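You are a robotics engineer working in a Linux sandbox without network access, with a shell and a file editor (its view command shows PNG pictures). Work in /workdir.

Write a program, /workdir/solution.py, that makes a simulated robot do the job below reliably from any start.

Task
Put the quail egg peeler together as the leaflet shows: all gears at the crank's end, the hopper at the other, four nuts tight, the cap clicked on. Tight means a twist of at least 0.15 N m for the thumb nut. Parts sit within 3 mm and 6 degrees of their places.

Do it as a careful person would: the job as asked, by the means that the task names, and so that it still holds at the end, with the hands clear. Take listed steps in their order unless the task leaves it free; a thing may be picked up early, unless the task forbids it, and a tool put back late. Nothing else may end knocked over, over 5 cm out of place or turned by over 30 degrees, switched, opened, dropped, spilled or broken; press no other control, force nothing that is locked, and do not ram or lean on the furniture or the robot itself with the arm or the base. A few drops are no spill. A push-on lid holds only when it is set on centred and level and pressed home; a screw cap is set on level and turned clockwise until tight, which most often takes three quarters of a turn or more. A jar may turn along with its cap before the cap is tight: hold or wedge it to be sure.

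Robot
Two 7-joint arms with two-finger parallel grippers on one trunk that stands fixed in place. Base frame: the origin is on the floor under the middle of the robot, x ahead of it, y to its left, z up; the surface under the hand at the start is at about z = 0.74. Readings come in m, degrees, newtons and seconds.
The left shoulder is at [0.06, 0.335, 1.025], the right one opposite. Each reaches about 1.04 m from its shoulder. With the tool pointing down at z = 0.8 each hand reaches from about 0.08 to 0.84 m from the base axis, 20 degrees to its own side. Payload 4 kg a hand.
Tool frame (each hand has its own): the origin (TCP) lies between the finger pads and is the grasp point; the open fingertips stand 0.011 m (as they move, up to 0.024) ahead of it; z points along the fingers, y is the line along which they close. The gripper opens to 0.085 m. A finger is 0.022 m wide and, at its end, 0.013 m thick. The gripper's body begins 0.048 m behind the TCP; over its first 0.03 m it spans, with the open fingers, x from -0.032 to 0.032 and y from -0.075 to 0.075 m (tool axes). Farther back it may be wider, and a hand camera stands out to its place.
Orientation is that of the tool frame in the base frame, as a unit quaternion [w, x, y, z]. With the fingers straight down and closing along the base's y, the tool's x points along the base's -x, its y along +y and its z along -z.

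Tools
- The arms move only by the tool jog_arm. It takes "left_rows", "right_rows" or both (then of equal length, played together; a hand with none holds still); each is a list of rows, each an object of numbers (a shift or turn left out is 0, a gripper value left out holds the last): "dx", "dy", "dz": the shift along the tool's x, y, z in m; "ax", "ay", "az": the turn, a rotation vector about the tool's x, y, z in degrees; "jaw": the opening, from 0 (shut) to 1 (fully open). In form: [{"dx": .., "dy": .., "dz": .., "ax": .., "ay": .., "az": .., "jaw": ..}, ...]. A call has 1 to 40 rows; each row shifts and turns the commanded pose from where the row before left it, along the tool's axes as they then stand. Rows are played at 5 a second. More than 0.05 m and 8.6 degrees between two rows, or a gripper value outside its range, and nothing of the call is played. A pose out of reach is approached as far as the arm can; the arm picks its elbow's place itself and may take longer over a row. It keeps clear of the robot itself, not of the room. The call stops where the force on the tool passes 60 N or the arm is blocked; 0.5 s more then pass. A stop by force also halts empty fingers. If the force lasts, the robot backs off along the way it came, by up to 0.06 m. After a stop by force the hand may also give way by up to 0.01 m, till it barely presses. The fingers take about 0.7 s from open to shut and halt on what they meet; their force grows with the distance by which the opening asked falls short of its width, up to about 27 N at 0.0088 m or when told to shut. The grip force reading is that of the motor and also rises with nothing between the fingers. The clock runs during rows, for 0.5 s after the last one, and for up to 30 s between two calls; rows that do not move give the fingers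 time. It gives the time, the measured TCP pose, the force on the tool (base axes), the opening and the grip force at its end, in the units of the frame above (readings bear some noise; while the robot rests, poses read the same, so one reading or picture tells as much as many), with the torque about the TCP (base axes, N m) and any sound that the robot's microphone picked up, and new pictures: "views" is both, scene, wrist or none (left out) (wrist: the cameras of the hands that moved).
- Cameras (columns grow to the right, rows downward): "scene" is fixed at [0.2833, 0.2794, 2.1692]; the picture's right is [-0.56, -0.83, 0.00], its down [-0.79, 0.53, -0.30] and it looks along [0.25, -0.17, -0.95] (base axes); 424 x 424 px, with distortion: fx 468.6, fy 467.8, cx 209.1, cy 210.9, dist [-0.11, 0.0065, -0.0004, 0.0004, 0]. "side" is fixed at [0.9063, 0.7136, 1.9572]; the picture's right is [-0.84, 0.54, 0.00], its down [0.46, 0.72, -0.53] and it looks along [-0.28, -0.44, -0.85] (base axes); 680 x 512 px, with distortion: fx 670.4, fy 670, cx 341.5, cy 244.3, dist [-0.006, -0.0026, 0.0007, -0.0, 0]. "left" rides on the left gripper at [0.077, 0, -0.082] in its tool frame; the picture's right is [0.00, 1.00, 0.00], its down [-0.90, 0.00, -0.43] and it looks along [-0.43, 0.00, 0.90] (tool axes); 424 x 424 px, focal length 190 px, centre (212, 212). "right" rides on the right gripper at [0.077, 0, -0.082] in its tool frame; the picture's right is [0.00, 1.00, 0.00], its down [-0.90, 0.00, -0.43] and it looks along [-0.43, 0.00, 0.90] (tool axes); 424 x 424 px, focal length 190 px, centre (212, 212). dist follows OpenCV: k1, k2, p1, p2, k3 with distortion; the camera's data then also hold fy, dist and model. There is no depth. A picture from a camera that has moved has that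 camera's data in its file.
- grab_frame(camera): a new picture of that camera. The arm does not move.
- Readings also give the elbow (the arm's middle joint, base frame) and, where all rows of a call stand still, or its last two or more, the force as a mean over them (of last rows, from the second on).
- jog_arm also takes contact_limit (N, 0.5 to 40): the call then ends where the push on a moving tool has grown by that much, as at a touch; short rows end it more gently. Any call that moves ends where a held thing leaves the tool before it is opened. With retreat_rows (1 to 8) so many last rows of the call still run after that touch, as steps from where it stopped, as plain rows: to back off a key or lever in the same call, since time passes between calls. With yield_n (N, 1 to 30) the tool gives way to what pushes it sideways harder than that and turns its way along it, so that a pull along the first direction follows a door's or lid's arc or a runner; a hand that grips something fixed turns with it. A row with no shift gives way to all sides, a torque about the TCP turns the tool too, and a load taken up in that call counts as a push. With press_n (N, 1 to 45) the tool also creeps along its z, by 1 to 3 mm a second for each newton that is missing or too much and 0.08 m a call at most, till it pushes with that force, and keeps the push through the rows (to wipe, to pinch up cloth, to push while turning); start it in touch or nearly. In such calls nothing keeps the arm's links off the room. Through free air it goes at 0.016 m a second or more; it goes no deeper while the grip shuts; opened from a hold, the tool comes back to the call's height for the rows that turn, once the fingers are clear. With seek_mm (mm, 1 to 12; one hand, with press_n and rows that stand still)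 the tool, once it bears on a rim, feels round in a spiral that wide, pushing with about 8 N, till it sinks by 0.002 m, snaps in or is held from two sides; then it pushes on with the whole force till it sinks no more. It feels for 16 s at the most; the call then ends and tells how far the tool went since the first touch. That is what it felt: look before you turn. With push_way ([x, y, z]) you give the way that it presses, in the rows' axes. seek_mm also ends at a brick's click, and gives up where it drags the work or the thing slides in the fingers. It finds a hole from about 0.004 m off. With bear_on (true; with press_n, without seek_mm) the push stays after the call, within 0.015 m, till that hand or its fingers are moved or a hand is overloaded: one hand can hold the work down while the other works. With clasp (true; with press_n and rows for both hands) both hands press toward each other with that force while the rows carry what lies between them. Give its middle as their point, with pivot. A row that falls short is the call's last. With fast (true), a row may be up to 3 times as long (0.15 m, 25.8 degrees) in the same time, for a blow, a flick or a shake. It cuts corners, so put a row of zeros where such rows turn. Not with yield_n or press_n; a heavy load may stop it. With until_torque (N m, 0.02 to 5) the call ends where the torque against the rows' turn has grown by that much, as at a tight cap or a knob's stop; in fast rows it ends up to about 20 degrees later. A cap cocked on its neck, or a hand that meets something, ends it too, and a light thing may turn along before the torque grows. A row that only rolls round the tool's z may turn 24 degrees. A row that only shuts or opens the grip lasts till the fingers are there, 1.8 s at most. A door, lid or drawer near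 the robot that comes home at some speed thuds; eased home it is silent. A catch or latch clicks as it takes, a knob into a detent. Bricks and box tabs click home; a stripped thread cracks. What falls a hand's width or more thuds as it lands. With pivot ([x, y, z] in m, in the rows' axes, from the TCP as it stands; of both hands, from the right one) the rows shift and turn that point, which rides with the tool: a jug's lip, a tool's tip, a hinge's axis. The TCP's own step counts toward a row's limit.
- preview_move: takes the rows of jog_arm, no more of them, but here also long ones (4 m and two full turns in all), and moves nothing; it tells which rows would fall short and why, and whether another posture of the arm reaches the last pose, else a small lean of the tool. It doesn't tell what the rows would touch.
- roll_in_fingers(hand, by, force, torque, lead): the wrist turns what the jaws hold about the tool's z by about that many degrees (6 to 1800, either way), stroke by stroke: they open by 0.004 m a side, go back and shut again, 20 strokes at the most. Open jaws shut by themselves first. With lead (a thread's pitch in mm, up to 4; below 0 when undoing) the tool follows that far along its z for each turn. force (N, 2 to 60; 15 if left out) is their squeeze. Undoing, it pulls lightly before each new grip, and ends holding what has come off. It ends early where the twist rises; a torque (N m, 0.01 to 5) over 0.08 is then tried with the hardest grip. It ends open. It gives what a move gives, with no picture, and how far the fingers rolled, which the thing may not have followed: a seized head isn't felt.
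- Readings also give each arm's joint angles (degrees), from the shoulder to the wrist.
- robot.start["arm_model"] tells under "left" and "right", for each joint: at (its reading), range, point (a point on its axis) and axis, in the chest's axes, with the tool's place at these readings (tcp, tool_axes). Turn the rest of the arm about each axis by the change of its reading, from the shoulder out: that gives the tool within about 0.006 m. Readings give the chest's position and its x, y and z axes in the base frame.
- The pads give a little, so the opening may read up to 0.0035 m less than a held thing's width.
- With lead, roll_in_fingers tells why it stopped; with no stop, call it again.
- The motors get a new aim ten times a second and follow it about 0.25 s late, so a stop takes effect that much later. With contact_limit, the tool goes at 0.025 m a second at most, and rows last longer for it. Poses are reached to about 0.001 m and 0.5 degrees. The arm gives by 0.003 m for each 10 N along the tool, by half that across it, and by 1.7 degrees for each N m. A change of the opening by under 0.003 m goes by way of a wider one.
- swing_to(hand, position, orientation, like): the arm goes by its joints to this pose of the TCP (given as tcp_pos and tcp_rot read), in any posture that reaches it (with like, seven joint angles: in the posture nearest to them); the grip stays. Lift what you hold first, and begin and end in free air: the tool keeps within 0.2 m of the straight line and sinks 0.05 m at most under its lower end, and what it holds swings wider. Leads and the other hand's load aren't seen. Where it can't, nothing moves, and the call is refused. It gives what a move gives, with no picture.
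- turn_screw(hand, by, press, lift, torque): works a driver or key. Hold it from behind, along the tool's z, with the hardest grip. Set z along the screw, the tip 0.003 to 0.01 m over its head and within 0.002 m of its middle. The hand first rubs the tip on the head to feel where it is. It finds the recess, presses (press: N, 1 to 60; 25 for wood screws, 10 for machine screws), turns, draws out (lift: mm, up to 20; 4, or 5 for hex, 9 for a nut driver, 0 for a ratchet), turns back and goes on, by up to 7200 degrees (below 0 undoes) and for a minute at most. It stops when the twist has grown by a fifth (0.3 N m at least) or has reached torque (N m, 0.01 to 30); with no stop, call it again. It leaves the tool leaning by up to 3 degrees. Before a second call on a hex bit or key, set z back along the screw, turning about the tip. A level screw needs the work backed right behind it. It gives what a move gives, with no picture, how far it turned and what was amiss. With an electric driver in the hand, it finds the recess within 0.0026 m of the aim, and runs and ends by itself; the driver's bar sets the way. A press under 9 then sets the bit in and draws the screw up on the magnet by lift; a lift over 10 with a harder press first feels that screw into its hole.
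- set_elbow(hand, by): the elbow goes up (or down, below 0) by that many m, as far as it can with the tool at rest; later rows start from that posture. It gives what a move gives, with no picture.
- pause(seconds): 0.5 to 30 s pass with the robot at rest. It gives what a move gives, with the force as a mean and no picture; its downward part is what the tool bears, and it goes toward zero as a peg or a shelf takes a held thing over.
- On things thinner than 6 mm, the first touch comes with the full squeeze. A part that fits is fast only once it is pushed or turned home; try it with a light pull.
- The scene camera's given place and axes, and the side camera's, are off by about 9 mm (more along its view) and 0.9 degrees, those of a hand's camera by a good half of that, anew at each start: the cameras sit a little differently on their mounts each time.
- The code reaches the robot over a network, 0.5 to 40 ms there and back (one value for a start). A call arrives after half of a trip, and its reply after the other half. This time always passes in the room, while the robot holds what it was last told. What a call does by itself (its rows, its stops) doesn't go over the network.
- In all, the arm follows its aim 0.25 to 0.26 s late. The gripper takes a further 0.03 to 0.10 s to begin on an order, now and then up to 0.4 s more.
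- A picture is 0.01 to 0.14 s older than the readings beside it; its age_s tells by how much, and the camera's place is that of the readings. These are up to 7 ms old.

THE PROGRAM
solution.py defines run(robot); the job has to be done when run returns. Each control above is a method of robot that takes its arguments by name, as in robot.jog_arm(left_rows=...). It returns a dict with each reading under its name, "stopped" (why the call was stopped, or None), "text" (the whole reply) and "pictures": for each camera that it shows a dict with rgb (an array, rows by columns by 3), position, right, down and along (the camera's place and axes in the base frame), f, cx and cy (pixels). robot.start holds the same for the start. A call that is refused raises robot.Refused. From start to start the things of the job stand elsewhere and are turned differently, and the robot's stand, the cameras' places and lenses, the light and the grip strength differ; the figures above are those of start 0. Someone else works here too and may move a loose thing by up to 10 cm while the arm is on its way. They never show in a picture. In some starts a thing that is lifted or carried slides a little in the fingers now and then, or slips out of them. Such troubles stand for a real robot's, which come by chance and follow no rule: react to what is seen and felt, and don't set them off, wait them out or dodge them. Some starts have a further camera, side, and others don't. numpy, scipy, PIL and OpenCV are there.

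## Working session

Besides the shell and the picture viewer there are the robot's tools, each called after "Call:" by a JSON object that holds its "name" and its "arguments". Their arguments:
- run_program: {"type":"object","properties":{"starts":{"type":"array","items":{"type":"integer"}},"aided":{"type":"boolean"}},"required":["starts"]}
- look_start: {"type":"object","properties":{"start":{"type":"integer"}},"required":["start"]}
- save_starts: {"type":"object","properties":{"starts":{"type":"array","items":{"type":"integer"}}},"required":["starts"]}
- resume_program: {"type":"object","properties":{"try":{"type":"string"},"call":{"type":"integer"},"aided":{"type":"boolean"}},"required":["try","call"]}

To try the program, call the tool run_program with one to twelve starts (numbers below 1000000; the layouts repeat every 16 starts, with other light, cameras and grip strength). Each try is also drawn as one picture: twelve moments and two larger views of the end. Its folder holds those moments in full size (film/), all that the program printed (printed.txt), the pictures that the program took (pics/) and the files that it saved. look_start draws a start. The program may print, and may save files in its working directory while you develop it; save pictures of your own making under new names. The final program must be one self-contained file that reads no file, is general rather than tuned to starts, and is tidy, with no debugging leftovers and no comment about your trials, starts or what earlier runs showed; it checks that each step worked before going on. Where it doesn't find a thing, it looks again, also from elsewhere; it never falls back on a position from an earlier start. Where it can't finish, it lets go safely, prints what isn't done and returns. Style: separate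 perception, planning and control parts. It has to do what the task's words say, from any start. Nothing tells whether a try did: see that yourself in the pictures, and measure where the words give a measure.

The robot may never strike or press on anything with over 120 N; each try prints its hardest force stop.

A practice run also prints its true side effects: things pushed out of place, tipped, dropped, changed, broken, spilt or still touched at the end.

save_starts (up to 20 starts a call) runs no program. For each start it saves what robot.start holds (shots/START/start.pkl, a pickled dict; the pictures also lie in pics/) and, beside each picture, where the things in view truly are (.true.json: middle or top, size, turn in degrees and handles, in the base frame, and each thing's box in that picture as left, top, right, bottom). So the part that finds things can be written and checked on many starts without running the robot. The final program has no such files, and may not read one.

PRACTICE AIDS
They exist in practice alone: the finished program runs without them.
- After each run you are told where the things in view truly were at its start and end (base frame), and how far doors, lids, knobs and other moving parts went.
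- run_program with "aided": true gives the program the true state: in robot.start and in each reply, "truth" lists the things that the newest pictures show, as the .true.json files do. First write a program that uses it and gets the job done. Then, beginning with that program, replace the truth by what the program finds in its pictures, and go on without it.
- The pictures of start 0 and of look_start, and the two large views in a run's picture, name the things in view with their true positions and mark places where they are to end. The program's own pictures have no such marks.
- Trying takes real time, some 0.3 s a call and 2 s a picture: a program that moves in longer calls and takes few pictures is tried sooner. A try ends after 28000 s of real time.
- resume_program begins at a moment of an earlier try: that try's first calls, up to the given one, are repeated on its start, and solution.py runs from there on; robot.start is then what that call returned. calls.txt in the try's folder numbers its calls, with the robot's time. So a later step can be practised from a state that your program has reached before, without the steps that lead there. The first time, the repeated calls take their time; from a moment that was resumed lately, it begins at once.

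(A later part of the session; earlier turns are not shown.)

View /workdir/v/a.png

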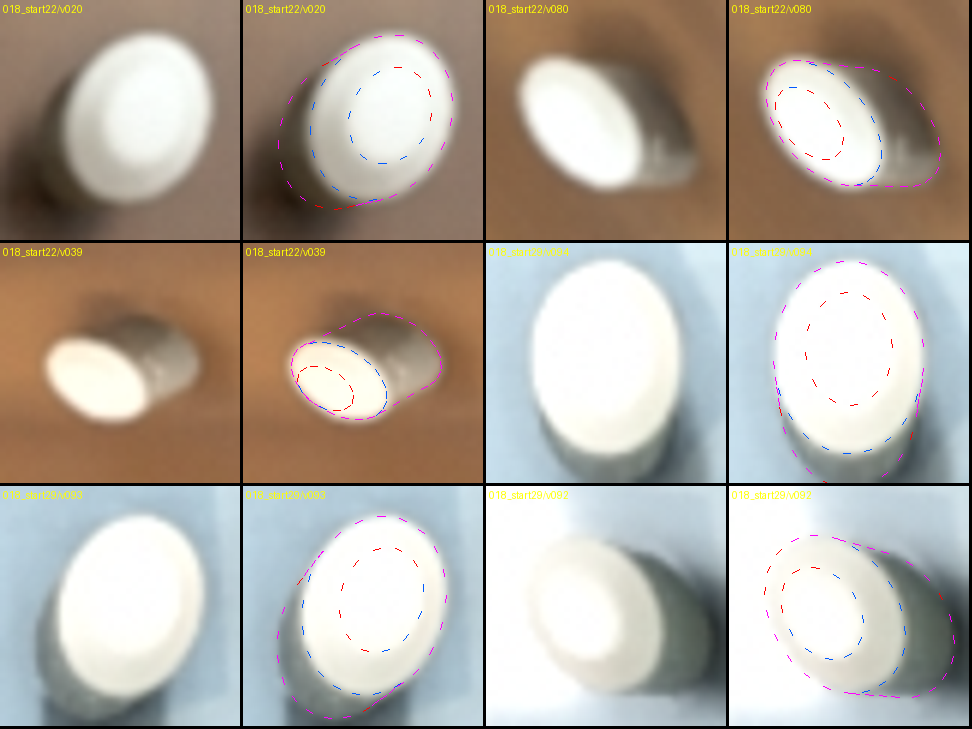

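```bash
cd /workdir && wc -l src/*.py dev/harness.py && cat src/a_geometry.py src/b_shapes.py
```

```text
   258 src/a_geometry.py
   161 src/b_shapes.py
   211 src/c_vision.py
   269 src/d_search.py
    63 src/e_reach.py
   264 src/f_planner.py
   202 src/g_control.py
   465 src/h_job.py
    97 dev/harness.py
  1990 total
"""Puts the quail egg peeler together in the order of its leaflet.

The file has five parts: geometry (poses and the shapes of the parts),
perception (fitting those shapes to the hand cameras' pictures), planning
(grips, reach and free room), control (moving the arms) and the job itself.
Lengths are in metres and angles in degrees; only the shapes are drawn in mm.
"""
import functools
import itertools
import math
from collections import namedtuple

import cv2
import numpy as np
from scipy.spatial.transform import Rotation

# =============================================================================
# Geometry
# =============================================================================

MM = 0.001
X, Y, Z = np.eye(3)
DOWN = np.diag([-1.0, 1.0, -1.0])


def unit(v):
    v = np.asarray(v, float)
    return v / np.maximum(np.linalg.norm(v, axis=-1, keepdims=True), 1e-12)


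def turn(axis, degrees):
    """The rotation matrix about an axis."""
    return cv2.Rodrigues(unit(axis) * math.radians(degrees))[0]


def rotvec(rot):
    """The rotation vector of a matrix, in degrees."""
    return Rotation.from_matrix(rot).as_rotvec(degrees=True)


def angle(a, b):
    return math.degrees(math.acos(np.clip(unit(a) @ unit(b), -1, 1)))


def align(a, b):
    """The least rotation that takes the direction a to b."""
    axis = np.cross(a, b)
    if np.linalg.norm(axis) < 1e-9:
        axis = np.cross(a, X if abs(unit(a)[0]) < 0.9 else Y)
    return turn(axis, angle(a, b))


def heading(v):
    return math.degrees(math.atan2(v[1], v[0]))


def wrap(degrees):
    return (degrees + 180) % 360 - 180


class Pose:
    """A rigid transform."""

    def __init__(self, pos=(0, 0, 0), rot=None):
        self.pos = np.array(pos, float)
        self.rot = np.eye(3) if rot is None else np.array(rot, float)

    def __matmul__(self, other):
        return Pose(self.pos + self.rot @ other.pos, self.rot @ other.rot)

    def __call__(self, points):
        return np.asarray(points) @ self.rot.T + self.pos

    def inv(self):
        return Pose(-self.rot.T @ self.pos, self.rot.T)

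    def shifted(self, by):
        return Pose(self.pos + by, self.rot)

    def turned(self, rot, about=None):
        about = self.pos if about is None else about
        return Pose(about + rot @ (self.pos - about), rot @ self.rot)

    def toward(self, other, share):
        step = cv2.Rodrigues(np.radians(rotvec(self.rot.T @ other.rot)) * share)[0]
        return Pose(self.pos + (other.pos - self.pos) * share, self.rot @ step)

    def gap(self, other):
        """Distance and angle to another pose."""
        return (float(np.linalg.norm(other.pos - self.pos)),
                float(np.linalg.norm(rotvec(self.rot.T @ other.rot))))


def at(x=0.0, y=0.0, z=0.0, yaw=0.0):
    """A level pose, given in mm."""
    return Pose(np.array([x, y, z]) * MM, turn(Z, yaw))


class Shape:
    """A union of convex solids, with sample points on its edges and its skin."""

    def __init__(self):
        self.hulls, self.corners, self.hull_colour = [], [], []
        self.edges, self.limbs, self.skin = [], [], []

    def _solid(self, normals, points, corners, colour):
        normals = unit(normals)
        self.hulls.append(np.c_[normals, -(normals * points).sum(1) * MM])
        self.corners.append(np.array(corners) * MM)
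        self.hull_colour.append(colour)

    def _edge(self, point, tangent, n1, n2, bevel, colour):
        self.edges.append([*(point * MM), *tangent, *n1, *n2, bevel * MM, len(self.hulls) - 1, colour])

    def _line(self, a, b, n1, n2, bevel, colour):
        length = np.linalg.norm(b - a)
        count = round(length / (4 if length < 60 else 6))
        for t in (np.arange(count) + 0.5) / max(count, 1):
            self._edge(a + (b - a) * t, (b - a) / length, n1, n2, bevel, colour)

    def _face(self, corners, normal, colour):
        a, u, v = corners[0], corners[1] - corners[0], corners[-1] - corners[0]
        sides = np.linalg.norm(u), np.linalg.norm(v)
        if min(sides) >= 5:
            nu, nv = (max(1, round(s / max(7, math.sqrt(sides[0] * sides[1]) / 7))) for s in sides)
            for i, j in itertools.product(range(nu), range(nv)):
                self.skin.append([*((a + u * (i + 0.5) / nu + v * (j + 0.5) / nv) * MM), *normal, colour])

    def prism(self, outline, low, high, colour, axes=(X, Y, Z), bevel=0.4):
        """A convex, anticlockwise outline in the first two axes, drawn out along the third."""
        u, v, w = axes
        ring = np.array([a * u + b * v for a, b in outline])
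        after = np.roll(ring, -1, 0)
        sides = unit(np.cross(after - ring, np.cross(u, v)))
        self._solid(np.r_[sides, [w, -w]], np.r_[ring, [w * high, w * low]],
                    np.r_[ring + w * low, ring + w * high], colour)
        for a, b, side, before in zip(ring, after, sides, np.roll(sides, 1, 0)):
            self._line(a + w * high, b + w * high, side, w, bevel, colour)
            self._line(a + w * low, b + w * low, side, -w, bevel, colour)
            self._line(a + w * low, a + w * high, side, before, bevel, colour)
            self._face([a + w * low, b + w * low, a + w * high], side, colour)
        inner = np.array([[f([p[k] for p in outline]) for k in (0, 1)] for f in (min, max)])
        (a0, b0), (a1, b1) = inner
        for level, normal in ((high, w), (low, -w)):
            self._face([a * u + b * v + w * level for a, b in ((a0, b0), (a1, b0), (a0, b1))], normal, colour)

    def box(self, xs, ys, zs, colour, **style):
        (x0, x1), (y0, y1) = sorted(xs), sorted(ys)
        self.prism([(x0, y0), (x1, y0), (x1, y1), (x0, y1)], min(zs), max(zs), colour, **style)

    def _circle(self, centre, axis, radius, n1, n2, bevel, colour):
        """A round edge; its two normals are given as (outward, along the axis)."""
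        for out in self._spokes(axis, int(np.clip(radius * 2.4, 12, 40))):
            self._edge(centre + out * radius, np.cross(axis, out), out * n1[0] + axis * n1[1],
                       out * n2[0] + axis * n2[1], bevel, colour)

    @staticmethod
    def _spokes(axis, count):
        u = unit(np.cross(axis, Y))
        t = np.arange(count)[:, None] * 2 * math.pi / count
        return np.cos(t) * u + np.sin(t) * np.cross(axis, u)

    def round(self, radii, span, colour, centre=(0, 0, 0), axis=Z, bore=0.0, rims=(True, True), bevel=0.4):
        """A cylinder or a cone, with one or two radii, over a span of its axis."""
        (r0, r1), (h0, h1), centre = np.broadcast_to(radii, 2), span, np.array(centre, float)
        slope = (r1 - r0) / (h1 - h0)
        side, spokes = unit([1, -slope]), self._spokes(axis, 12)
        low, high = centre + axis * h0, centre + axis * h1
        self._solid(np.r_[spokes * side[0] + axis * side[1], [axis, -axis]],
                    np.r_[low + spokes * r0 * 0.96, [high, low]],
                    np.r_[low + spokes * r0, high + spokes * r1], colour)
        for end, radius, way, shown in ((low, r0, -1, rims[0]), (high, r1, 1, rims[1])):
            if shown:
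                self._circle(end, axis, radius, side, (0, way), bevel, colour)
                if bore:
                    self._circle(end, axis, bore, (0, way), (0, way), 0, colour)
                if radius - bore > 3.5:
                    self.skin += [[*((end + s * (radius + bore) / 2) * MM), *(axis * way), colour] for s in spokes]
        count = max(2, round((h1 - h0) / 4))
        for k in range(count):
            t = (k + 0.5) / count
            mid, radius = low + (high - low) * t, r0 + (r1 - r0) * t
            self.limbs.append([*(mid * MM), *axis, radius * MM, slope, len(self.hulls) - 1, colour])
            if radius > 5 and k % 2 == count // 2 % 2:
                self.skin += [[*((mid + s * radius) * MM), *(s * side[0] + axis * side[1]), colour] for s in spokes]

    def hole(self, centre, axis, radius, colour):
        self._circle(np.array(centre, float), axis, radius, (0, 1), (0, 1), 0, colour)

    def finish(self):
        """Freezes the shape and drops the samples that lie where two solids join."""
        self.planes = np.concatenate(self.hulls).astype(np.float32)
        self.firsts = np.cumsum([0] + [len(h) for h in self.hulls[:-1]])
        self.points = np.concatenate(self.corners)
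        self.low, self.high = self.points.min(0), self.points.max(0)
        self.middle = (self.low + self.high) / 2
        self.radius = float(np.linalg.norm(self.points - self.middle, axis=1).max())
        edges, skin, self.limbs = np.array(self.edges), np.array(self.skin), np.array(self.limbs).reshape(-1, 10)
        p, n1, n2 = edges[:, :3], edges[:, 6:9], edges[:, 9:12]
        joined = np.zeros(len(p), bool)
        for probe in (n1 - n2, n2 - n1, n1 + n2):
            inside = self.depths(p + unit(probe) * 0.4 * MM) < 0
            inside[np.arange(len(p)), edges[:, 13].astype(int)] = False
            joined |= (inside & (np.array(self.hull_colour) == edges[:, 14:15])).any(1)
        self.edges = edges[~joined]
        self.skin = skin[self.depths(skin[:, :3] + skin[:, 3:6] * MM).min(1) > 0]
        self.cloud = np.r_[self.points, self.edges[:, :3], self.skin[:, :3]]
        return self

    def depths(self, points):
        """How far each point lies outside each solid (below 0: inside)."""
        heights = points.astype(np.float32) @ self.planes[:, :3].T + self.planes[:, 3]
        return np.maximum.reduceat(heights, self.firsts, axis=1)

    def distance(self, points, limit):
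        """How near the nearest of some points comes to the shape, up to a limit."""
        points = points[((points > self.low - limit) & (points < self.high + limit)).all(1)]
        return float(self.depths(points).min(initial=limit))

    def blocks(self, points, eye):
        """Which of the sight lines from the points to the eye pass through the shape."""
        rays = eye - points
        share = np.clip(((self.middle - points) * rays).sum(1) / (rays * rays).sum(1), 0, 1)
        near = np.linalg.norm(points + rays * share[:, None] - self.middle, axis=1) < self.radius
        hidden = np.zeros(len(points), bool)
        if near.any():
            height = points[near].astype(np.float32) @ self.planes[:, :3].T + self.planes[:, 3]
            rise = rays[near].astype(np.float32) @ self.planes[:, :3].T
            cross = -height / np.where(np.abs(rise) < 1e-9, 1e-9, rise)
            enter = np.maximum.reduceat(np.where(rise < -1e-9, cross, 0), self.firsts, axis=1)
            leave = np.minimum.reduceat(np.where(rise < -1e-9, 1, cross), self.firsts, axis=1)
            hidden[near] = (np.maximum(enter, 0) < np.minimum(leave, 1)).any(1)
        return hidden

    def outline(self, eye):
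        """The edge samples that face an eye: points, tangents, outward ways, whether each is
        a silhouette, and the solids and colours they belong to."""
        e, m = self.edges, self.limbs
        p, t, n1, n2 = e[:, :3], e[:, 3:6], e[:, 6:9], e[:, 9:12]
        sight = unit(eye - p)
        f1, f2 = (n1 * sight).sum(1), (n2 * sight).sum(1)
        rim = np.minimum(f1, f2) < 0.03
        mid, across = unit(n1 + n2), unit(np.cross(t, sight))
        out = np.where(rim[:, None], across * np.sign((across * mid).sum(1))[:, None], mid)
        p = p + (out - mid / (mid * n1).sum(1)[:, None]) * e[:, 12:13]
        keep = (np.maximum(f1, f2) > 0.03) & (np.abs((t * sight).sum(1)) < 0.97)
        found = [(p[keep], t[keep], out[keep], rim[keep], e[keep, 13:15])]
        centre, axis, radius, slope = m[:, :3], m[:, 3:6], m[:, 6:7], m[:, 7:8]
        along = ((eye - centre) * axis).sum(1, keepdims=True)
        flat = eye - centre - along * axis
        cos = (radius + slope * along) / np.maximum(np.linalg.norm(flat, axis=1, keepdims=True), 1e-9)
        keep = np.abs(cos[:, 0]) < 0.85
        for way in (-1, 1):
            out = unit(flat) * cos + np.cross(axis, unit(flat)) * way * np.sqrt(np.clip(1 - cos ** 2, 0, 1))
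            found.append(((centre + out * radius)[keep], unit(axis + slope * out)[keep], out[keep],
                          np.ones(keep.sum(), bool), m[keep, 8:10]))
        return [np.concatenate(column) for column in zip(*found)]


GREEN, YELLOW, WHITE, ORANGE, STEEL, BRASS, CLEAR, BLUE, BLACK, RED, WOOD = range(11)
SIGNS = (-1, 1)
STUD_X, STUD_Y, STUD_TOP = 85.0, 68.0, 98.0
POST_X, POST_TOP, POST_FOOT = 124.0, 132.0, 60.0
FLOOR, RIM, RING_X = 10.0, 48.0, -40.0
TABLE, BOARD = 0.74, 0.008
RACK = {'roller': 0.0038, 'worm': 0.0038, 'bar': 0.008}  # how high over its board the rack holds them


def housing_shape():
    s = Shape()
    s.box((-110, 110), (-56, 56), (7, FLOOR), GREEN)
    for sx in SIGNS:
        s.box((-110, 110), (52 * sx, 55.8 * sx), (FLOOR, RIM), GREEN)
        s.box((106 * sx, 110 * sx), (-52, 52), (FLOOR, RIM), GREEN)
        s.box((-70, 70), (57.3 * sx, 61 * sx), (40, 54.5), GREEN)
        for sy in SIGNS:
            for rib in (76.5, 93.5):
                s.box(((rib - 2) * sx, (rib + 2) * sx), (46.2 * sy, 52 * sy), (FLOOR, RIM), GREEN)
            s.box((74 * sx, 96 * sx), (56 * sy, 78 * sy), (3.6, RIM), GREEN, bevel=3)
            s.round(12.9, (0, 3.6), BLACK, (STUD_X * sx, STUD_Y * sy, 0), rims=(True, False))
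            s.round(2.85, (RIM, STUD_TOP), STEEL, (STUD_X * sx, STUD_Y * sy, 0), rims=(False, True), bevel=1.8)
    s.box((110, 140), (-18, 18), (4, POST_FOOT), GREEN, bevel=3.5)
    s.round(3.9, (POST_FOOT, POST_TOP), STEEL, (POST_X, 0, 0), rims=(False, True), bevel=2.2)
    return s.finish()


def basket_shape():
    s = Shape()
    s.box((-73, 73), (-50.5, 50.5), (0, 3), YELLOW)
    for way in SIGNS:
        s.box((-73, 73), (47.7 * way, 50.5 * way), (3, 22), YELLOW)
        s.box((70.2 * way, 73 * way), (-47.7, 47.7), (3, 22), YELLOW)
    s.box((-25, 25), (-4.6, 4.6), (3, 34), YELLOW, bevel=1)
    return s.finish()


def plate_shape():
    s = Shape()
    s.box((-51.5, 51.5), (-6, 6), (0, 45.5), WHITE)
    s.box((-23.6, 23.6), (-6, 6), (45.5, 53.5), WHITE)
    for a, b, foot in ((-51.5, -30.4, 45.5), (-23.6, -3.4, 53.5), (3.4, 23.6, 53.5), (30.4, 51.5, 45.5)):
        left, right = (2 if abs(end) > 50 else 3 for end in (a, b))
        s.prism([(a, foot), (b, foot), (b, 66 - right), (b - right, 66), (a + left, 66), (a, 66 - left)],
                -6, 6, WHITE, axes=(X, Z, Y))
    return s.finish()


def shaft_shape(colour, radius):
    s = Shape()
    s.round(radius, (-76, 76), colour, axis=X, bevel=1)
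    s.round(3, (-96, -76), STEEL, axis=X, rims=(True, False))
    s.round(3, (76, 94), STEEL, axis=X, rims=(False, False))
    s.round(14.2, (94, 102), BLACK, axis=X)
    return s.finish()


def bar_shape():
    s = Shape()
    s.prism([(-74, -9), (74, -9), (78, -5), (78, 5), (74, 9), (-74, 9), (-78, 5), (-78, -5)], 0, 8, STEEL)
    for way in SIGNS:
        s.hole((STUD_Y * way, 0, 8), Z, 3.7, STEEL)
        s.hole((STUD_Y * way, 0, 0), -Z, 3.7, STEEL)
    return s.finish()


def nut_shape():
    s = Shape()
    s.round(6, (0, 4), BRASS, rims=(True, False))
    s.round(11.6, (4, 14), BRASS, bore=3.7)
    return s.finish()


def hood_shape():
    s = Shape()
    s.box((-73.5, 73.5), (-56, 56), (49.2, 52.2), CLEAR)
    for way in SIGNS:
        s.box((-73.5, 73.5), (52.7 * way, 56 * way), (0, 49.2), CLEAR)
    s.round(23, (52.2, 68), WHITE, (RING_X, 0, 0), bore=18.1)
    return s.finish()


def hopper_shape():
    s = Shape()
    s.round(17.1, (0, 15.5), BLUE, rims=(True, False))
    s.round((22, 29), (15.5, 36), BLUE, rims=(True, False))
    s.round(29, (36, 46.8), BLUE, bore=26, rims=(False, True))
    return s.finish()


def gear_shape():
    s = Shape()
    s.round(9.7, (0, 22), BLACK, bore=4.6, rims=(True, False))
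    s.round(25.8, (22, 27), BLACK)
    s.round(9.8, (27, 48), BLACK, bore=4.6, rims=(False, True))
    return s.finish()


def crank_shape():
    s = Shape()
    s.round(10.8, (0, 14), RED, bore=4.4)
    s.box((8, 60), (-6.7, 6.7), (0, 6), RED)
    s.round(8.8, (6, 35.5), RED, (52, 0, 0), rims=(False, True))
    s.round((8.8, 5), (35.5, 38), RED, (52, 0, 0), rims=(False, False))
    return s.finish()


def cap_shape():
    s = Shape()
    s.round(9, (0, 14.2), WHITE)
    s.round((9, 5.1), (14.2, 17.2), WHITE, rims=(False, True))
    return s.finish()


def board_shape():
    s = Shape()
    s.box((-164, 164), (-124, 124), (0, BOARD / MM), WOOD)
    return s.finish()


CAMERA = Pose((0.077, 0, -0.082), turn(Y, -25.5) @ turn(Z, 90))


def finger_tip(width):
    """How far the fingertips stand ahead of the TCP at an opening."""
    return math.sqrt(0.0575 ** 2 - (width / 2 - 0.0057) ** 2) - 0.033


@functools.lru_cache(maxsize=None)
def gripper_shape(opening, margin=0, camera=False):
    """The gripper in its tool frame at an opening in mm, grown by a margin in mm."""
    s, half, tip, m = Shape(), opening / 2, finger_tip(opening * MM) / MM, margin

    def link(a, b, radius, reach):
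        ring = [(np.array(end) + (radius + m) * np.array([math.cos(t), math.sin(t)]))
                for end in (a, b) for t in np.arange(8) * math.pi / 4]
        s.prism(cv2.convexHull(np.float32(ring))[:, 0].astype(float), -reach - m, reach + m, BLACK, axes=(Y, Z, X))

    for way in SIGNS:
        s.box((-11 - m, 11 + m), (half * way, (half + 7 + m) * way), (tip - 38, tip + m), BLACK)
        s.box((-8 - m, 8 + m), (half * way, (half + 13 + m) * way), (tip - 45, tip - 1 + m), BLACK)
        inner, outer = ((half + 7.5) * way, tip - 44.5), ((half + 25.5) * way, tip - 51)
        link(inner, outer, 6.5, 13.5)
        link(inner, (13.2 * way, -77.5), 6, 19.5)
        link(outer, ((55 + half / 6) * way, -63.5 - half * 0.56), 6.5, 13.5)
    s.box((-32 - m, 32 + m), (-42 - m, 42 + m), (-140, -63 + m), BLACK)
    if camera:
        s.box((32, 100), (-45, 45), (-135, -65), BLACK)
    return s.finish()


SHAPES = {'housing': housing_shape(), 'basket': basket_shape(), 'plate': plate_shape(),
          'roller': shaft_shape(ORANGE, 10), 'worm': shaft_shape(WHITE, 10.5), 'bar': bar_shape(),
          'nut': nut_shape(), 'hood': hood_shape(), 'hopper': hopper_shape(), 'gear': gear_shape(),
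          'crank': crank_shape(), 'cap': cap_shape(), 'board': board_shape()}

# The axis about which a round part may be turned freely, and the parts that look the same half turned.
ROUND = {'roller': X, 'worm': X, 'nut': Z, 'hopper': Z, 'gear': Z, 'cap': Z}
TWO_WAY = ('basket', 'plate', 'bar', 'board')
```

```bash
cd /workdir && cat src/c_vision.py
```

```text
# =============================================================================
# Perception
# =============================================================================

# The ranges of hue, saturation and value in which the parts' colours show.
PAINTS = {GREEN: ((68, 125), (0.18, 0.6), (0.15, 1)), YELLOW: ((37, 52), (0.48, 1), (0.3, 1)),
          WHITE: ((15, 70), (0, 0.26), (0.5, 1)), ORANGE: ((10, 18), (0.58, 1), (0.25, 1)),
          STEEL: ((0, 70), (0, 0.12), (0.5, 1)), BRASS: ((36, 70), (0.1, 1), (0.28, 1)),
          BLUE: ((200, 235), (0.33, 1), (0.1, 0.8)), BLACK: ((-180, 180), (0, 0.3), (0, 0.52)),
          RED: ((-5, 13), (0.48, 1), (0.22, 1)), WOOD: ((15, 32), (0.33, 0.75), (0.15, 0.9))}


class Body:
    """A thing of a known kind; its pose counts from the room, a hand or another body."""

    def __init__(self, kind, pose, parent=None):
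        self.kind, self.shape, self.pose, self.parent = kind, SHAPES[kind], pose, parent

    def place(self, tools=None):
        """The pose in the base frame, given the poses of the hands."""
        return self.frame(tools) @ self.pose

    def attach(self, parent, tools=None):
        """Gives the body another parent and leaves it where it is."""
        place, self.parent = self.place(tools), parent
        self.pose = self.frame(tools).inv() @ place

    def frame(self, tools=None):
        if self.parent is None:
            return Pose()
        return tools[self.parent] if isinstance(self.parent, str) else self.parent.place(tools)


class View:
    """A hand camera's picture, with the state of both hands when it was taken."""

    def __init__(self, picture, hand, tools, widths, mounts):
        self.hand, self.tools, self.mounts = hand, dict(tools), mounts
        self.image = cv2.GaussianBlur(picture['rgb'].astype(np.float32), (0, 0), 0.6)
        u, _, vt = np.linalg.svd(np.c_[picture['right'], picture['down'], picture['along']])
        self.given = Pose(picture['position'], u @ vt)
        self.focal, self.centre = picture['f'], np.array([picture['cx'], picture['cy']]) - 0.5
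        self.size = np.array(self.image.shape[1::-1])
        self.grippers = [(gripper_shape(round(widths[h] / MM), 1), tools[h]) for h in tools]
        self.layers = {}

    @property
    def camera(self):
        return self.given @ self.mounts[self.hand]

    def project(self, points):
        """Pixels and depths of points of the base frame."""
        camera = self.camera
        local = (points - camera.pos) @ camera.rot
        depth = np.maximum(local[..., 2], 1e-3)
        return local[..., :2] / depth[..., None] * self.focal + self.centre, depth

    def rays(self, pixels):
        flat = (np.asarray(pixels, float) - self.centre) / self.focal
        return unit(np.concatenate([flat, np.ones(flat.shape[:-1] + (1,))], -1) @ self.camera.rot.T)

    def sees(self, points, bodies, margin=3):
        """Which points lie in the picture with neither a body nor a gripper before them."""
        pixels, depth = self.project(points)
        seen = (depth > 0.02) & (pixels > margin).all(1) & (pixels < self.size - 1 - margin).all(1)
        eye = self.camera.pos
        for shape, pose in self.grippers + [(b.shape, b.place(self.tools)) for b in bodies]:
            back = pose.inv()
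            seen[seen] = ~shape.blocks(back(points[seen]), back(eye))
        return seen

    def read(self, layer, pixels):
        """The values of a picture-sized layer at pixels given as rows by columns by 2."""
        return cv2.remap(layer, pixels.astype(np.float32), None, cv2.INTER_LINEAR, borderMode=cv2.BORDER_REPLICATE)

    def paint(self, colour):
        """A layer that tells how well each pixel goes with a colour, from 0 to 1."""
        if colour not in self.layers:
            hue, sat, value = np.moveaxis(cv2.cvtColor(self.image / 255, cv2.COLOR_RGB2HSV), 2, 0)
            hues, sats, values = PAINTS[colour]
            off = [(np.abs(wrap(hue - np.mean(hues))) - np.ptp(hues) / 2) * np.maximum(sat - 0.06, 0) / 2.5,
                   np.maximum(sats[0] - sat, sat - sats[1]) / 0.06,
                   np.maximum(values[0] - value, value - values[1]) / 0.08]
            self.layers[colour] = np.exp(-sum(np.maximum(o, 0) ** 2 for o in off) / 2).astype(np.float32)
        return self.layers[colour]

    def ridges(self, reach):
        """Eight layers that tell how clear an edge of each direction is within reach pixels."""
        if ('ridges', reach) not in self.layers:
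            gx, gy = (cv2.Sobel(self.image, cv2.CV_32F, *order) / 8 for order in ((1, 0), (0, 1)))
            total, layers = (gx * gx + gy * gy).sum(2) + 1e-3, []
            for t in np.arange(8) * math.pi / 8:
                energy = ((gx * math.cos(t) + gy * math.sin(t)) ** 2).sum(2)
                clear = np.minimum(np.sqrt(energy) / 9, 1) * (energy / total) ** 3
                layers.append(sum(cv2.dilate(clear, np.ones((2 * r + 1, 2 * r + 1))) for r in (reach // 2, reach)) / 2)
            self.layers['ridges', reach] = np.array(layers)
        return self.layers['ridges', reach]

    def skin(self, body, others):
        """The skin samples of a body that the view shows: points in the body's frame, and colours."""
        pose, skin = body.place(self.tools), body.shape.skin
        eye = pose.inv()(self.camera.pos)
        skin = skin[((unit(eye - skin[:, :3]) * skin[:, 3:6]).sum(1) > 0.25) & (skin[:, 6] != CLEAR)]
        skin = skin[self.sees(pose(skin[:, :3] + skin[:, 3:6] * MM), [body] + [b for b in others if b is not body])]
        return skin[:, :3], skin[:, 6].astype(int)


class Trace:
    """The edge samples of one body that one view shows, and the picture's edges near them."""

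    def __init__(self, view, body, others):
        self.view, self.body = view, body
        pose = body.place(view.tools)
        points, tangents, out, rim, owner = body.shape.outline(pose.inv()(view.camera.pos))
        seen = view.sees(pose(points + out * 1.3 * MM), [body] + [b for b in others if b is not body])
        self.share = seen.mean() if len(seen) else 0.0
        self.points, self.tangents, self.out = points[seen], tangents[seen], out[seen]
        self.rim, self.solid, self.colour = rim[seen], owner[seen, 0].astype(int), owner[seen, 1].astype(int)

    def __len__(self):
        return len(self.points)

    def lay(self):
        """The samples' pixels, and their normals in the picture, pointing off the body."""
        pose = self.body.place(self.view.tools)
        pixels, ahead, aside = (self.view.project(pose(self.points + step * 1e-4))[0]
                                for step in (0, self.tangents, self.out))
        normals = unit((ahead - pixels)[:, ::-1] * [1, -1])
        return pixels, normals * np.where(((aside - pixels) * normals).sum(1) < 0, -1, 1)[:, None]

    def search(self, reach):
        """Finds the three best colour steps across each sample, up to reach pixels away."""
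        self.pixels, self.normals = self.lay()
        steps = np.arange(-reach - 1, reach + 1.01, 0.5)
        line = self.pixels[:, None] + self.normals[:, None] * steps[:, None]
        along = (self.normals[:, ::-1] * [1, -1])[:, None]
        profile = sum(self.view.read(self.view.image, line + along * k) for k in (-1, 0, 1)) / 3
        slope = np.linalg.norm(profile[:, 2:] - profile[:, :-2], axis=2)
        before, here, after = slope[:, :-2], slope[:, 1:-1], slope[:, 2:]
        strength = np.where((here > before) & (here >= after) & (here > 4), here, 0)
        offset = steps[2:-2] + 0.25 * (after - before) / np.maximum(2 * here - before - after, 1e-6)
        best = np.argsort(-strength, axis=1)[:, :3]
        self.offsets = np.take_along_axis(offset, best, 1)
        strength = np.take_along_axis(strength, best, 1)
        self.strengths = np.minimum(strength / 20, 1) * np.sqrt(strength / np.maximum(strength[:, :1], 1e-6))

    def errors(self, scale):
        """Each sample's distance to its likeliest edge, its weight, and its place as the camera has it."""
        camera = self.view.camera
        local = (self.body.place(self.view.tools)(self.points) - camera.pos) @ camera.rot
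        pixels = local[:, :2] / local[:, 2:] * self.view.focal + self.view.centre
        misses = self.offsets - ((pixels - self.pixels) * self.normals).sum(1)[:, None]
        weights = self.strengths / (1 + (misses / scale) ** 2) ** 2
        rows, best = np.arange(len(self)), weights.argmax(1)
        return misses[rows, best], weights[rows, best] * np.where(self.rim, 1, 0.5), local


def fit(views, bodies, slack, others=(), reaches=(5, 3, 2), mount_slack=None):
    """Moves the bodies till their edges lie on those of the pictures.

    slack gives, for each body, how far it may shift (mm) and turn (degrees) about the axes of
    its frame. With mount_slack the cameras' places on their mounts are fitted as well.
    """
    hands = sorted({v.hand for v in views}) if mount_slack else []
    mounts = views[0].mounts
    scales = np.repeat([MM, math.radians(1)], 3)
    prior = np.concatenate([1 / (np.array(s) * scales) ** 2 for s in list(slack) + [mount_slack] * len(hands)])
    gone = np.zeros(len(prior))
    scene = list(bodies) + [b for b in others if b not in bodies]
    for reach in reaches:
        traces = [(k, Trace(v, b, scene)) for k, b in enumerate(bodies) for v in views]
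        traces = [(k, t) for k, t in traces if len(t)]
        for _, trace in traces:
            trace.search(reach)
        for scale in np.array([1, 0.7, 0.5, 0.4, 0.35]) * reach:
            normal, pull = np.diag(prior), -prior * gone
            for k, trace in traces:
                view, body = trace.view, trace.body
                miss, weight, local = trace.errors(scale)
                rate = np.c_[trace.normals, -(trace.normals * local[:, :2]).sum(1) / local[:, 2]]
                rate *= view.focal / local[:, 2:]
                shift = rate @ view.camera.rot.T @ body.frame(view.tools).rot
                lever = (trace.points - body.shape.middle) @ body.pose.rot.T
                rows, columns = np.c_[shift, np.cross(lever, shift)], np.arange(6) + 6 * k
                if hands:
                    rows = np.c_[rows, -rate, -np.cross(local, rate)]
                    columns = np.r_[columns, np.arange(6) + 6 * (len(bodies) + hands.index(view.hand))]
                normal[np.ix_(columns, columns)] += rows.T @ (rows * weight[:, None])
                pull[columns] += rows.T @ (weight * miss)
            step = np.linalg.solve(normal, pull)
            gone += step
            step = step.reshape(-1, 6)
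            for body, move in zip(bodies, step):
                spin = cv2.Rodrigues(move[3:])[0]
                body.pose = body.pose.turned(spin, body.pose(body.shape.middle)).shifted(move[:3])
            for hand, move in zip(hands, step[len(bodies):]):
                mounts[hand] = mounts[hand] @ Pose(move[:3], cv2.Rodrigues(move[3:])[0])


def support(views, body, others=()):
    """The share of the body's visible outline that lies on edges, and the number of samples."""
    hits = count = 0
    for view in views:
        trace = Trace(view, body, others)
        if len(trace):
            trace.search(2)
            weight = np.where(trace.rim, 1, 0.4)
            hits += weight @ (np.minimum(trace.strengths * 2, 1) * np.exp(-trace.offsets ** 2 / 2)).max(1)
            count += weight.sum()
    return hits / max(count, 1), count
```

```bash
cd /workdir && cat src/d_search.py
```

```text
def colouring(views, body, others=()):
    """The share of the body's visible skin that has its colour; small patches count for more."""
    shares = {}
    for view in views:
        points, colours = view.skin(body, others)
        pixels = view.project(body.place(view.tools)(points))[0]
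        for colour in set(colours):
            spots = pixels[None, colours == colour]
            glare = (view.read(view.image, spots)[0].min(1) > 225) * (0.8 if colour == BRASS else 0.5)
            shares.setdefault(colour, []).extend(np.maximum(view.read(view.paint(colour), spots)[0], glare))
    weights = [len(s) ** 0.5 for s in shares.values()]
    return (0.5 + sum(np.mean(s) * w for s, w in zip(shares.values(), weights))) / (1 + sum(weights))


def likeness(views, body, others=()):
    """How much the pictures look like the body at its place, from 0 to 1."""
    share, count = support(views, body, others)
    few = 0.03 * (len(body.shape.edges) + 2 * len(body.shape.limbs))
    share /= 0.88 if body.kind == 'worm' else 1  # its thread makes its outline wavy
    return share * count / (count + few) * min(0.3 + 0.85 * colouring(views, body, others), 1)


def refit(views, body, others, slack, wide_slack=None, moves=(), margin=0.05):
    """Fits a body near its pose and, if that is not convincing, more freely and from the other
    poses to which some moves lead; these must be better by a margin. Returns its likeness."""
    before = body.pose
    fit(views, [body], [slack], others)
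    best = likeness(views, body, others), body.pose
    if wide_slack and best[0] < 0.8:
        bar = best[0] + margin
        for move in [Pose(), *moves]:
            body.pose = before.turned(move.rot, before(body.shape.middle)).shifted(move.pos)
            fit(views, [body], [wide_slack], others, reaches=(8, 5, 3, 2))
            rating = likeness(views, body, others)
            if rating > bar:
                bar, best = rating, (rating, body.pose)
            if rating > 0.82:
                break
    rating, body.pose = best
    return rating


def resting(kind, down, ground):
    """The pose of a thing that lies on the ground with one of its own directions pointing down."""
    rot = align(down, -Z)
    return Pose(Z * (ground - (SHAPES[kind].points @ rot[2]).min()), rot)


def is_level(body):
    return angle(body.pose.rot[:, 2], Z) < 1.5


def level(views, body, scene):
    """Sets a body level, and on its ground if that is near, unless the pictures speak against it."""
    if ROUND.get(body.kind) is X:
        axis = body.pose.rot[:, 0]
        across = unit(np.cross(Z, axis))
        body.pose = Pose(body.pose.pos, np.c_[axis, across, np.cross(axis, across)])
    others, free, middle = scene.bodies(), body.pose, body.pose(body.shape.middle)
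    if angle(free.rot[:, 2], Z) < 12:
        rating, edge = likeness(views, body, others), scene.off_boards(middle)
        body.pose = free.turned(align(free.rot[:, 2], Z), middle)
        heights = [BOARD + RACK.get(body.kind, 0), BOARD] * int(edge < 0.01) + [0] * int(edge > -0.01)
        drops = [TABLE + height - body.pose(body.shape.points)[:, 2].min() for height in heights]
        drop = drops[0] if edge < -0.01 and abs(drops[0]) < 0.006 else min(drops, key=abs)
        body.pose = body.pose.shifted(Z * drop * (abs(drop) < 0.006))
        fit(views, [body], [(3, 3, 0.01 if abs(drop) < 0.006 else 2, 0.001, 0.001, 3)], others)
        if likeness(views, body, others) < rating - (0.03 if abs(edge) < 0.6 * body.shape.radius else 0.12):
            body.pose = free
    drop = min((TABLE + height - body.pose(body.shape.points)[:, 2].min() for height in (0, BOARD)), key=abs)
    if not is_level(body) and abs(drop) < 0.004:
        sight = middle - views[-1].camera.pos
        body.pose = body.pose.shifted(sight * drop / sight[2])


def spread(items, count):
    """The indices of at most so many items, evenly spaced."""
    return np.linspace(0, len(items) - 1, min(count, len(items))).astype(int)


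def edge_scores(trace, shifts, reach):
    """How well a trace lies on the picture's edges, within reach pixels, for each of some shifts of its body."""
    view, chosen = trace.view, spread(trace, 90)
    normals, weight = trace.lay()[1][chosen], np.where(trace.rim[chosen], 1, 0.4)
    way = np.round(np.arctan2(normals[:, 1], normals[:, 0]) * 8 / math.pi).astype(int) % 8
    points = shifts[:, None] + trace.body.pose(trace.points[chosen])
    column, row = np.moveaxis(np.round(view.project(points)[0]).clip(0, view.size - 1).astype(int), 2, 0)
    return view.ridges(reach)[way, row, column] @ weight / weight.sum()


def chase(views, body, others):
    """Finds a body that has been shifted over the table, and perhaps turned. Returns its likeness."""
    start, shifts, options = body.pose, np.mgrid[-0.12:0.121:0.003, -0.12:0.121:0.003, :1].reshape(3, -1).T, []
    for yaw in range(-24, 25, 4):
        body.pose = start.turned(turn(Z, yaw))
        traces = [Trace(view, body, others) for view in views]
        scores = sum((edge_scores(trace, shifts, 2) for trace in traces if len(trace)), np.zeros(len(shifts)))
        for _ in range(3):
            options.append((scores.max(), body.pose.shifted(shifts[scores.argmax()])))
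            scores[np.linalg.norm(shifts - shifts[scores.argmax()], axis=1) < 0.012] = 0
    best = 0.0, start
    for _, body.pose in sorted(options, key=lambda option: -option[0])[:14]:
        fit(views, [body], [(8, 8, 0.3, 0.05, 0.05, 6)], others, reaches=(8, 5, 3, 2))
        best = max(best, (likeness(views, body, others), body.pose), key=lambda option: option[0])
    rating, body.pose = best
    return rating


def scan(view, kind, rest, allowed, others, block=40, budget=100):
    """Slides and turns a resting thing through a view. Returns scores with their poses."""
    shape, eye = SHAPES[kind], view.camera.pos
    skin = shape.skin[shape.skin[:, 6] != CLEAR]
    colour = np.bincount(skin[:, 6].astype(int)).argmax()
    skin = skin[skin[:, 6] == colour]
    rank = np.linalg.norm(skin[:, :3] - skin[:, :3].mean(0), axis=1) - 0.05 * skin[:, 3:6] @ rest.rot[2]
    anchor = rest(skin[rank.argmin(), :3])
    size = shape.radius * view.focal / max(eye[2] - anchor[2], 0.05)
    step, paint = int(np.clip(size / 16, 1.5, 6) + 0.5), view.paint(colour)
    upright = abs(rest.rot[2, 2]) > 0.99
    span = 1 if upright and ROUND.get(kind) is Z else 180 if upright and kind in TWO_WAY else 360
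    yaws = np.arange(0, span, np.clip(110 * step / size, 5, 30))

    pixels = np.mgrid[:view.size[0]:step, :view.size[1]:step].reshape(2, -1).T
    pixels = pixels[cv2.dilate(paint, np.ones((3, 3)))[pixels[:, 1], pixels[:, 0]] > 0.6]
    rays = view.rays(pixels)
    spots = eye + rays * (anchor[2] - eye[2]) / np.minimum(rays[:, 2:], -1e-3)
    keep = (rays[:, 2] < -0.45) & allowed(spots)
    keep[keep] = view.sees(spots[keep], [b for b in others if b.kind not in ('board', 'hood')])
    cells, spots = pixels[keep] // block @ [1, 100], spots[keep]
    inner = rest(skin[spread(skin, 20), :3]) - anchor
    ways = np.array([turn(Z, t) @ X for t in range(0, 360, 30)])
    outer = (rest(shape.points) - anchor)[(rest(shape.points) @ ways.T).argmax(0)] + ways * 0.008
    outer = np.r_[outer, (outer + np.roll(outer, 1, 0)) / 2] * [1, 1, 0]

    def tints(places, probes):
        return view.read(paint, view.project(places[:, None] + probes)[0]).mean(1)

    options = []
    for cell, yaw in itertools.product(np.unique(cells), yaws):
        places, spin = spots[cells == cell], turn(Z, yaw)
        some = places[spread(places, 90)]
        options.append(((tints(some, inner @ spin.T) - 0.5 * tints(some, outer @ spin.T)).max(), places, spin))
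    found = []
    for _, places, spin in sorted(options, key=lambda o: -o[0])[:budget]:
        tint = tints(places, inner @ spin.T)
        places, tint = places[tint > 0.45], tint[tint > 0.45]
        if not len(places):
            continue
        middle = places.mean(0)
        trace = Trace(view, Body(kind, Pose(middle - spin @ (anchor - rest.pos), spin @ rest.rot)), ())
        if len(trace) < 8:
            continue
        scores = edge_scores(trace, places - middle, step) * np.sqrt(tint) * trace.share ** 0.3
        found.append((scores.max(), trace.body.pose.shifted(places[scores.argmax()] - middle)))
    return found


def alike(kind, a, b, distance, degrees):
    """Whether two poses of a kind of thing look the same, within some bounds."""
    middle, axis = SHAPES[kind].middle, ROUND.get(kind)
    if axis is not None:
        turned = angle(a.rot @ axis, b.rot @ axis)
    else:
        turned = min(a.gap(b @ at(yaw=yaw))[1] for yaw in ((0, 180) if kind in TWO_WAY else (0,)))
    return np.linalg.norm(a(middle) - b(middle)) < distance and turned < degrees


def overlaps(body, others):
    """Whether the body would share its room with another one."""
    points = body.place()(body.shape.skin[:, :3] - body.shape.skin[:, 3:6] * 2 * MM)
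    for other in others:
        if other is not body and other.kind != 'board' and not isinstance(other.parent, str):
            inside = other.shape.depths(other.place().inv()(points)).min(1) < 0
            if inside.mean() > 0.12:
                return True
    return False


def search(views, kind, allowed, others, downs=(-Z,), count=1, witnesses=()):
    """The bodies of a kind that the views show where allowed, best first, each with its likeness.
    The witnesses are further views in which they are fitted and judged."""
    ground, slack = (TABLE, (8, 8, 3, 1, 1, 6)) if kind == 'housing' else (TABLE + BOARD, (6, 6, 5, 3, 3, 6))
    guesses = []
    for view, down in itertools.product(views, downs):
        taken = []
        for score, pose in sorted(scan(view, kind, resting(kind, down, ground), allowed, others), key=lambda f: -f[0]):
            if len(taken) < count + 2 and not any(alike(kind, pose, p, 0.012, 15) for _, p in taken):
                taken.append((score, pose))
        guesses += taken
    rated, views = [], list(views) + list(witnesses)
    for _, pose in sorted(guesses, key=lambda g: -g[0])[:6 + 4 * count]:
        if not any(alike(kind, pose, b.pose, 0.008, 8) and rating > 0.6 for rating, b in rated):
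            body = Body(kind, pose)
            fit(views, [body], [slack], others, reaches=(8, 5, 3, 2))
            rated.append((likeness(views, body, others), body))
    best = []
    for rating, body in sorted(rated, key=lambda r: -r[0]):
        taken = [b for _, b in best]
        if not overlaps(body, list(others) + taken) and not any(alike(kind, body.pose, b.pose, 0.015, 181) for b in taken):
            best.append((rating, body))
    return best


def find_boards(views, cell=0.004):
    """The two boards: oblongs of their size with wood inside and none around them."""
    x, y = np.meshgrid(np.arange(0.15, 1.05, cell), np.arange(-0.7, 0.8, cell))
    grid = np.stack([x, y, np.full(x.shape, TABLE + BOARD)], -1)
    wood = np.zeros(x.shape, np.float32)
    for view in views:
        pixels = view.project(grid)[0]
        seen = ((pixels > 0) & (pixels < view.size - 1)).all(2) & (view.rays(pixels)[..., 2] < -0.5)
        wood = np.maximum(wood, view.read(view.paint(WOOD), pixels) * seen)
    u, v = np.mgrid[-60:61, -60:61][::-1] * cell
    scores, yaws = [], range(-90, 90, 2)
    for yaw in yaws:
        local = np.stack([u, v, 0 * u], -1) @ turn(Z, yaw)
        beyond = (np.abs(local) - SHAPES['board'].high)[..., :2].max(2)
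        inside, border, around = beyond < 0, (beyond < 0) & (beyond > -0.02), (beyond > 0.002) & (beyond < 0.02)
        kernel = inside / inside.sum() + border / border.sum() - 3 * around / around.sum()
        scores.append(cv2.filter2D(wood, -1, kernel.astype(np.float32), borderType=cv2.BORDER_CONSTANT))
    scores, boards = np.array(scores), []
    while len(boards) < 2 and scores.max() > 0.4:
        k, row, column = np.unravel_index(scores.argmax(), scores.shape)
        boards.append(Body('board', Pose((x[row, column], y[row, column], TABLE), turn(Z, yaws[k]))))
        scores[:, np.hypot(x - x[row, column], y - y[row, column]) < 0.3] = 0
    return boards


def outline_of(*placed):
    """The convex outline, seen from above, of some shapes with their poses."""
    return cv2.convexHull(np.float32(np.concatenate([pose(shape.points)[:, :2] for shape, pose in placed])))[:, 0]


def beyond(outline, points):
    """How far points lie outside a convex outline (below 0: inside)."""
    normals = unit((np.roll(outline, -1, 0) - outline)[:, ::-1] * [1, -1])
    normals *= np.sign(((outline - outline.mean(0)) * normals).sum(1))[:, None]
    return (np.asarray(points)[..., :2] @ normals.T - (outline * normals).sum(1)).max(-1)


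class Scene:
    """What is known of the things on the table."""

    def __init__(self):
        self.housing, self.boards, self.rack, self.parts, self.bench = None, [], None, [], None

    def bodies(self, *without):
        return [b for b in [self.housing] + self.boards + self.parts if b is not None and b not in without]

    def standing(self, *without):
        """The bodies that are not in a hand."""
        return [b for b in self.bodies(*without) if not isinstance(b.parent, str)]

    def loose(self, kind=None):
        return [b for b in self.parts if b.parent is None and kind in (None, b.kind)]

    def fitted(self, kind):
        return [b for b in self.parts if b.parent is self.housing and b.kind == kind]

    def off_boards(self, point):
        """How far a point lies outside the nearer board (below 0: over it)."""
        return min(beyond(outline_of((b.shape, b.pose)), point) for b in self.boards)

    def mark_bench(self):
        """Outlines the stretch of the table that is sure to be there, since things stand on it."""
        points = [b.pose(b.shape.points) for b in self.boards] + [b.pose([b.shape.middle]) for b in self.parts]
        self.bench = cv2.convexHull(np.float32(np.concatenate(points)[:, :2]))[:, 0]
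```

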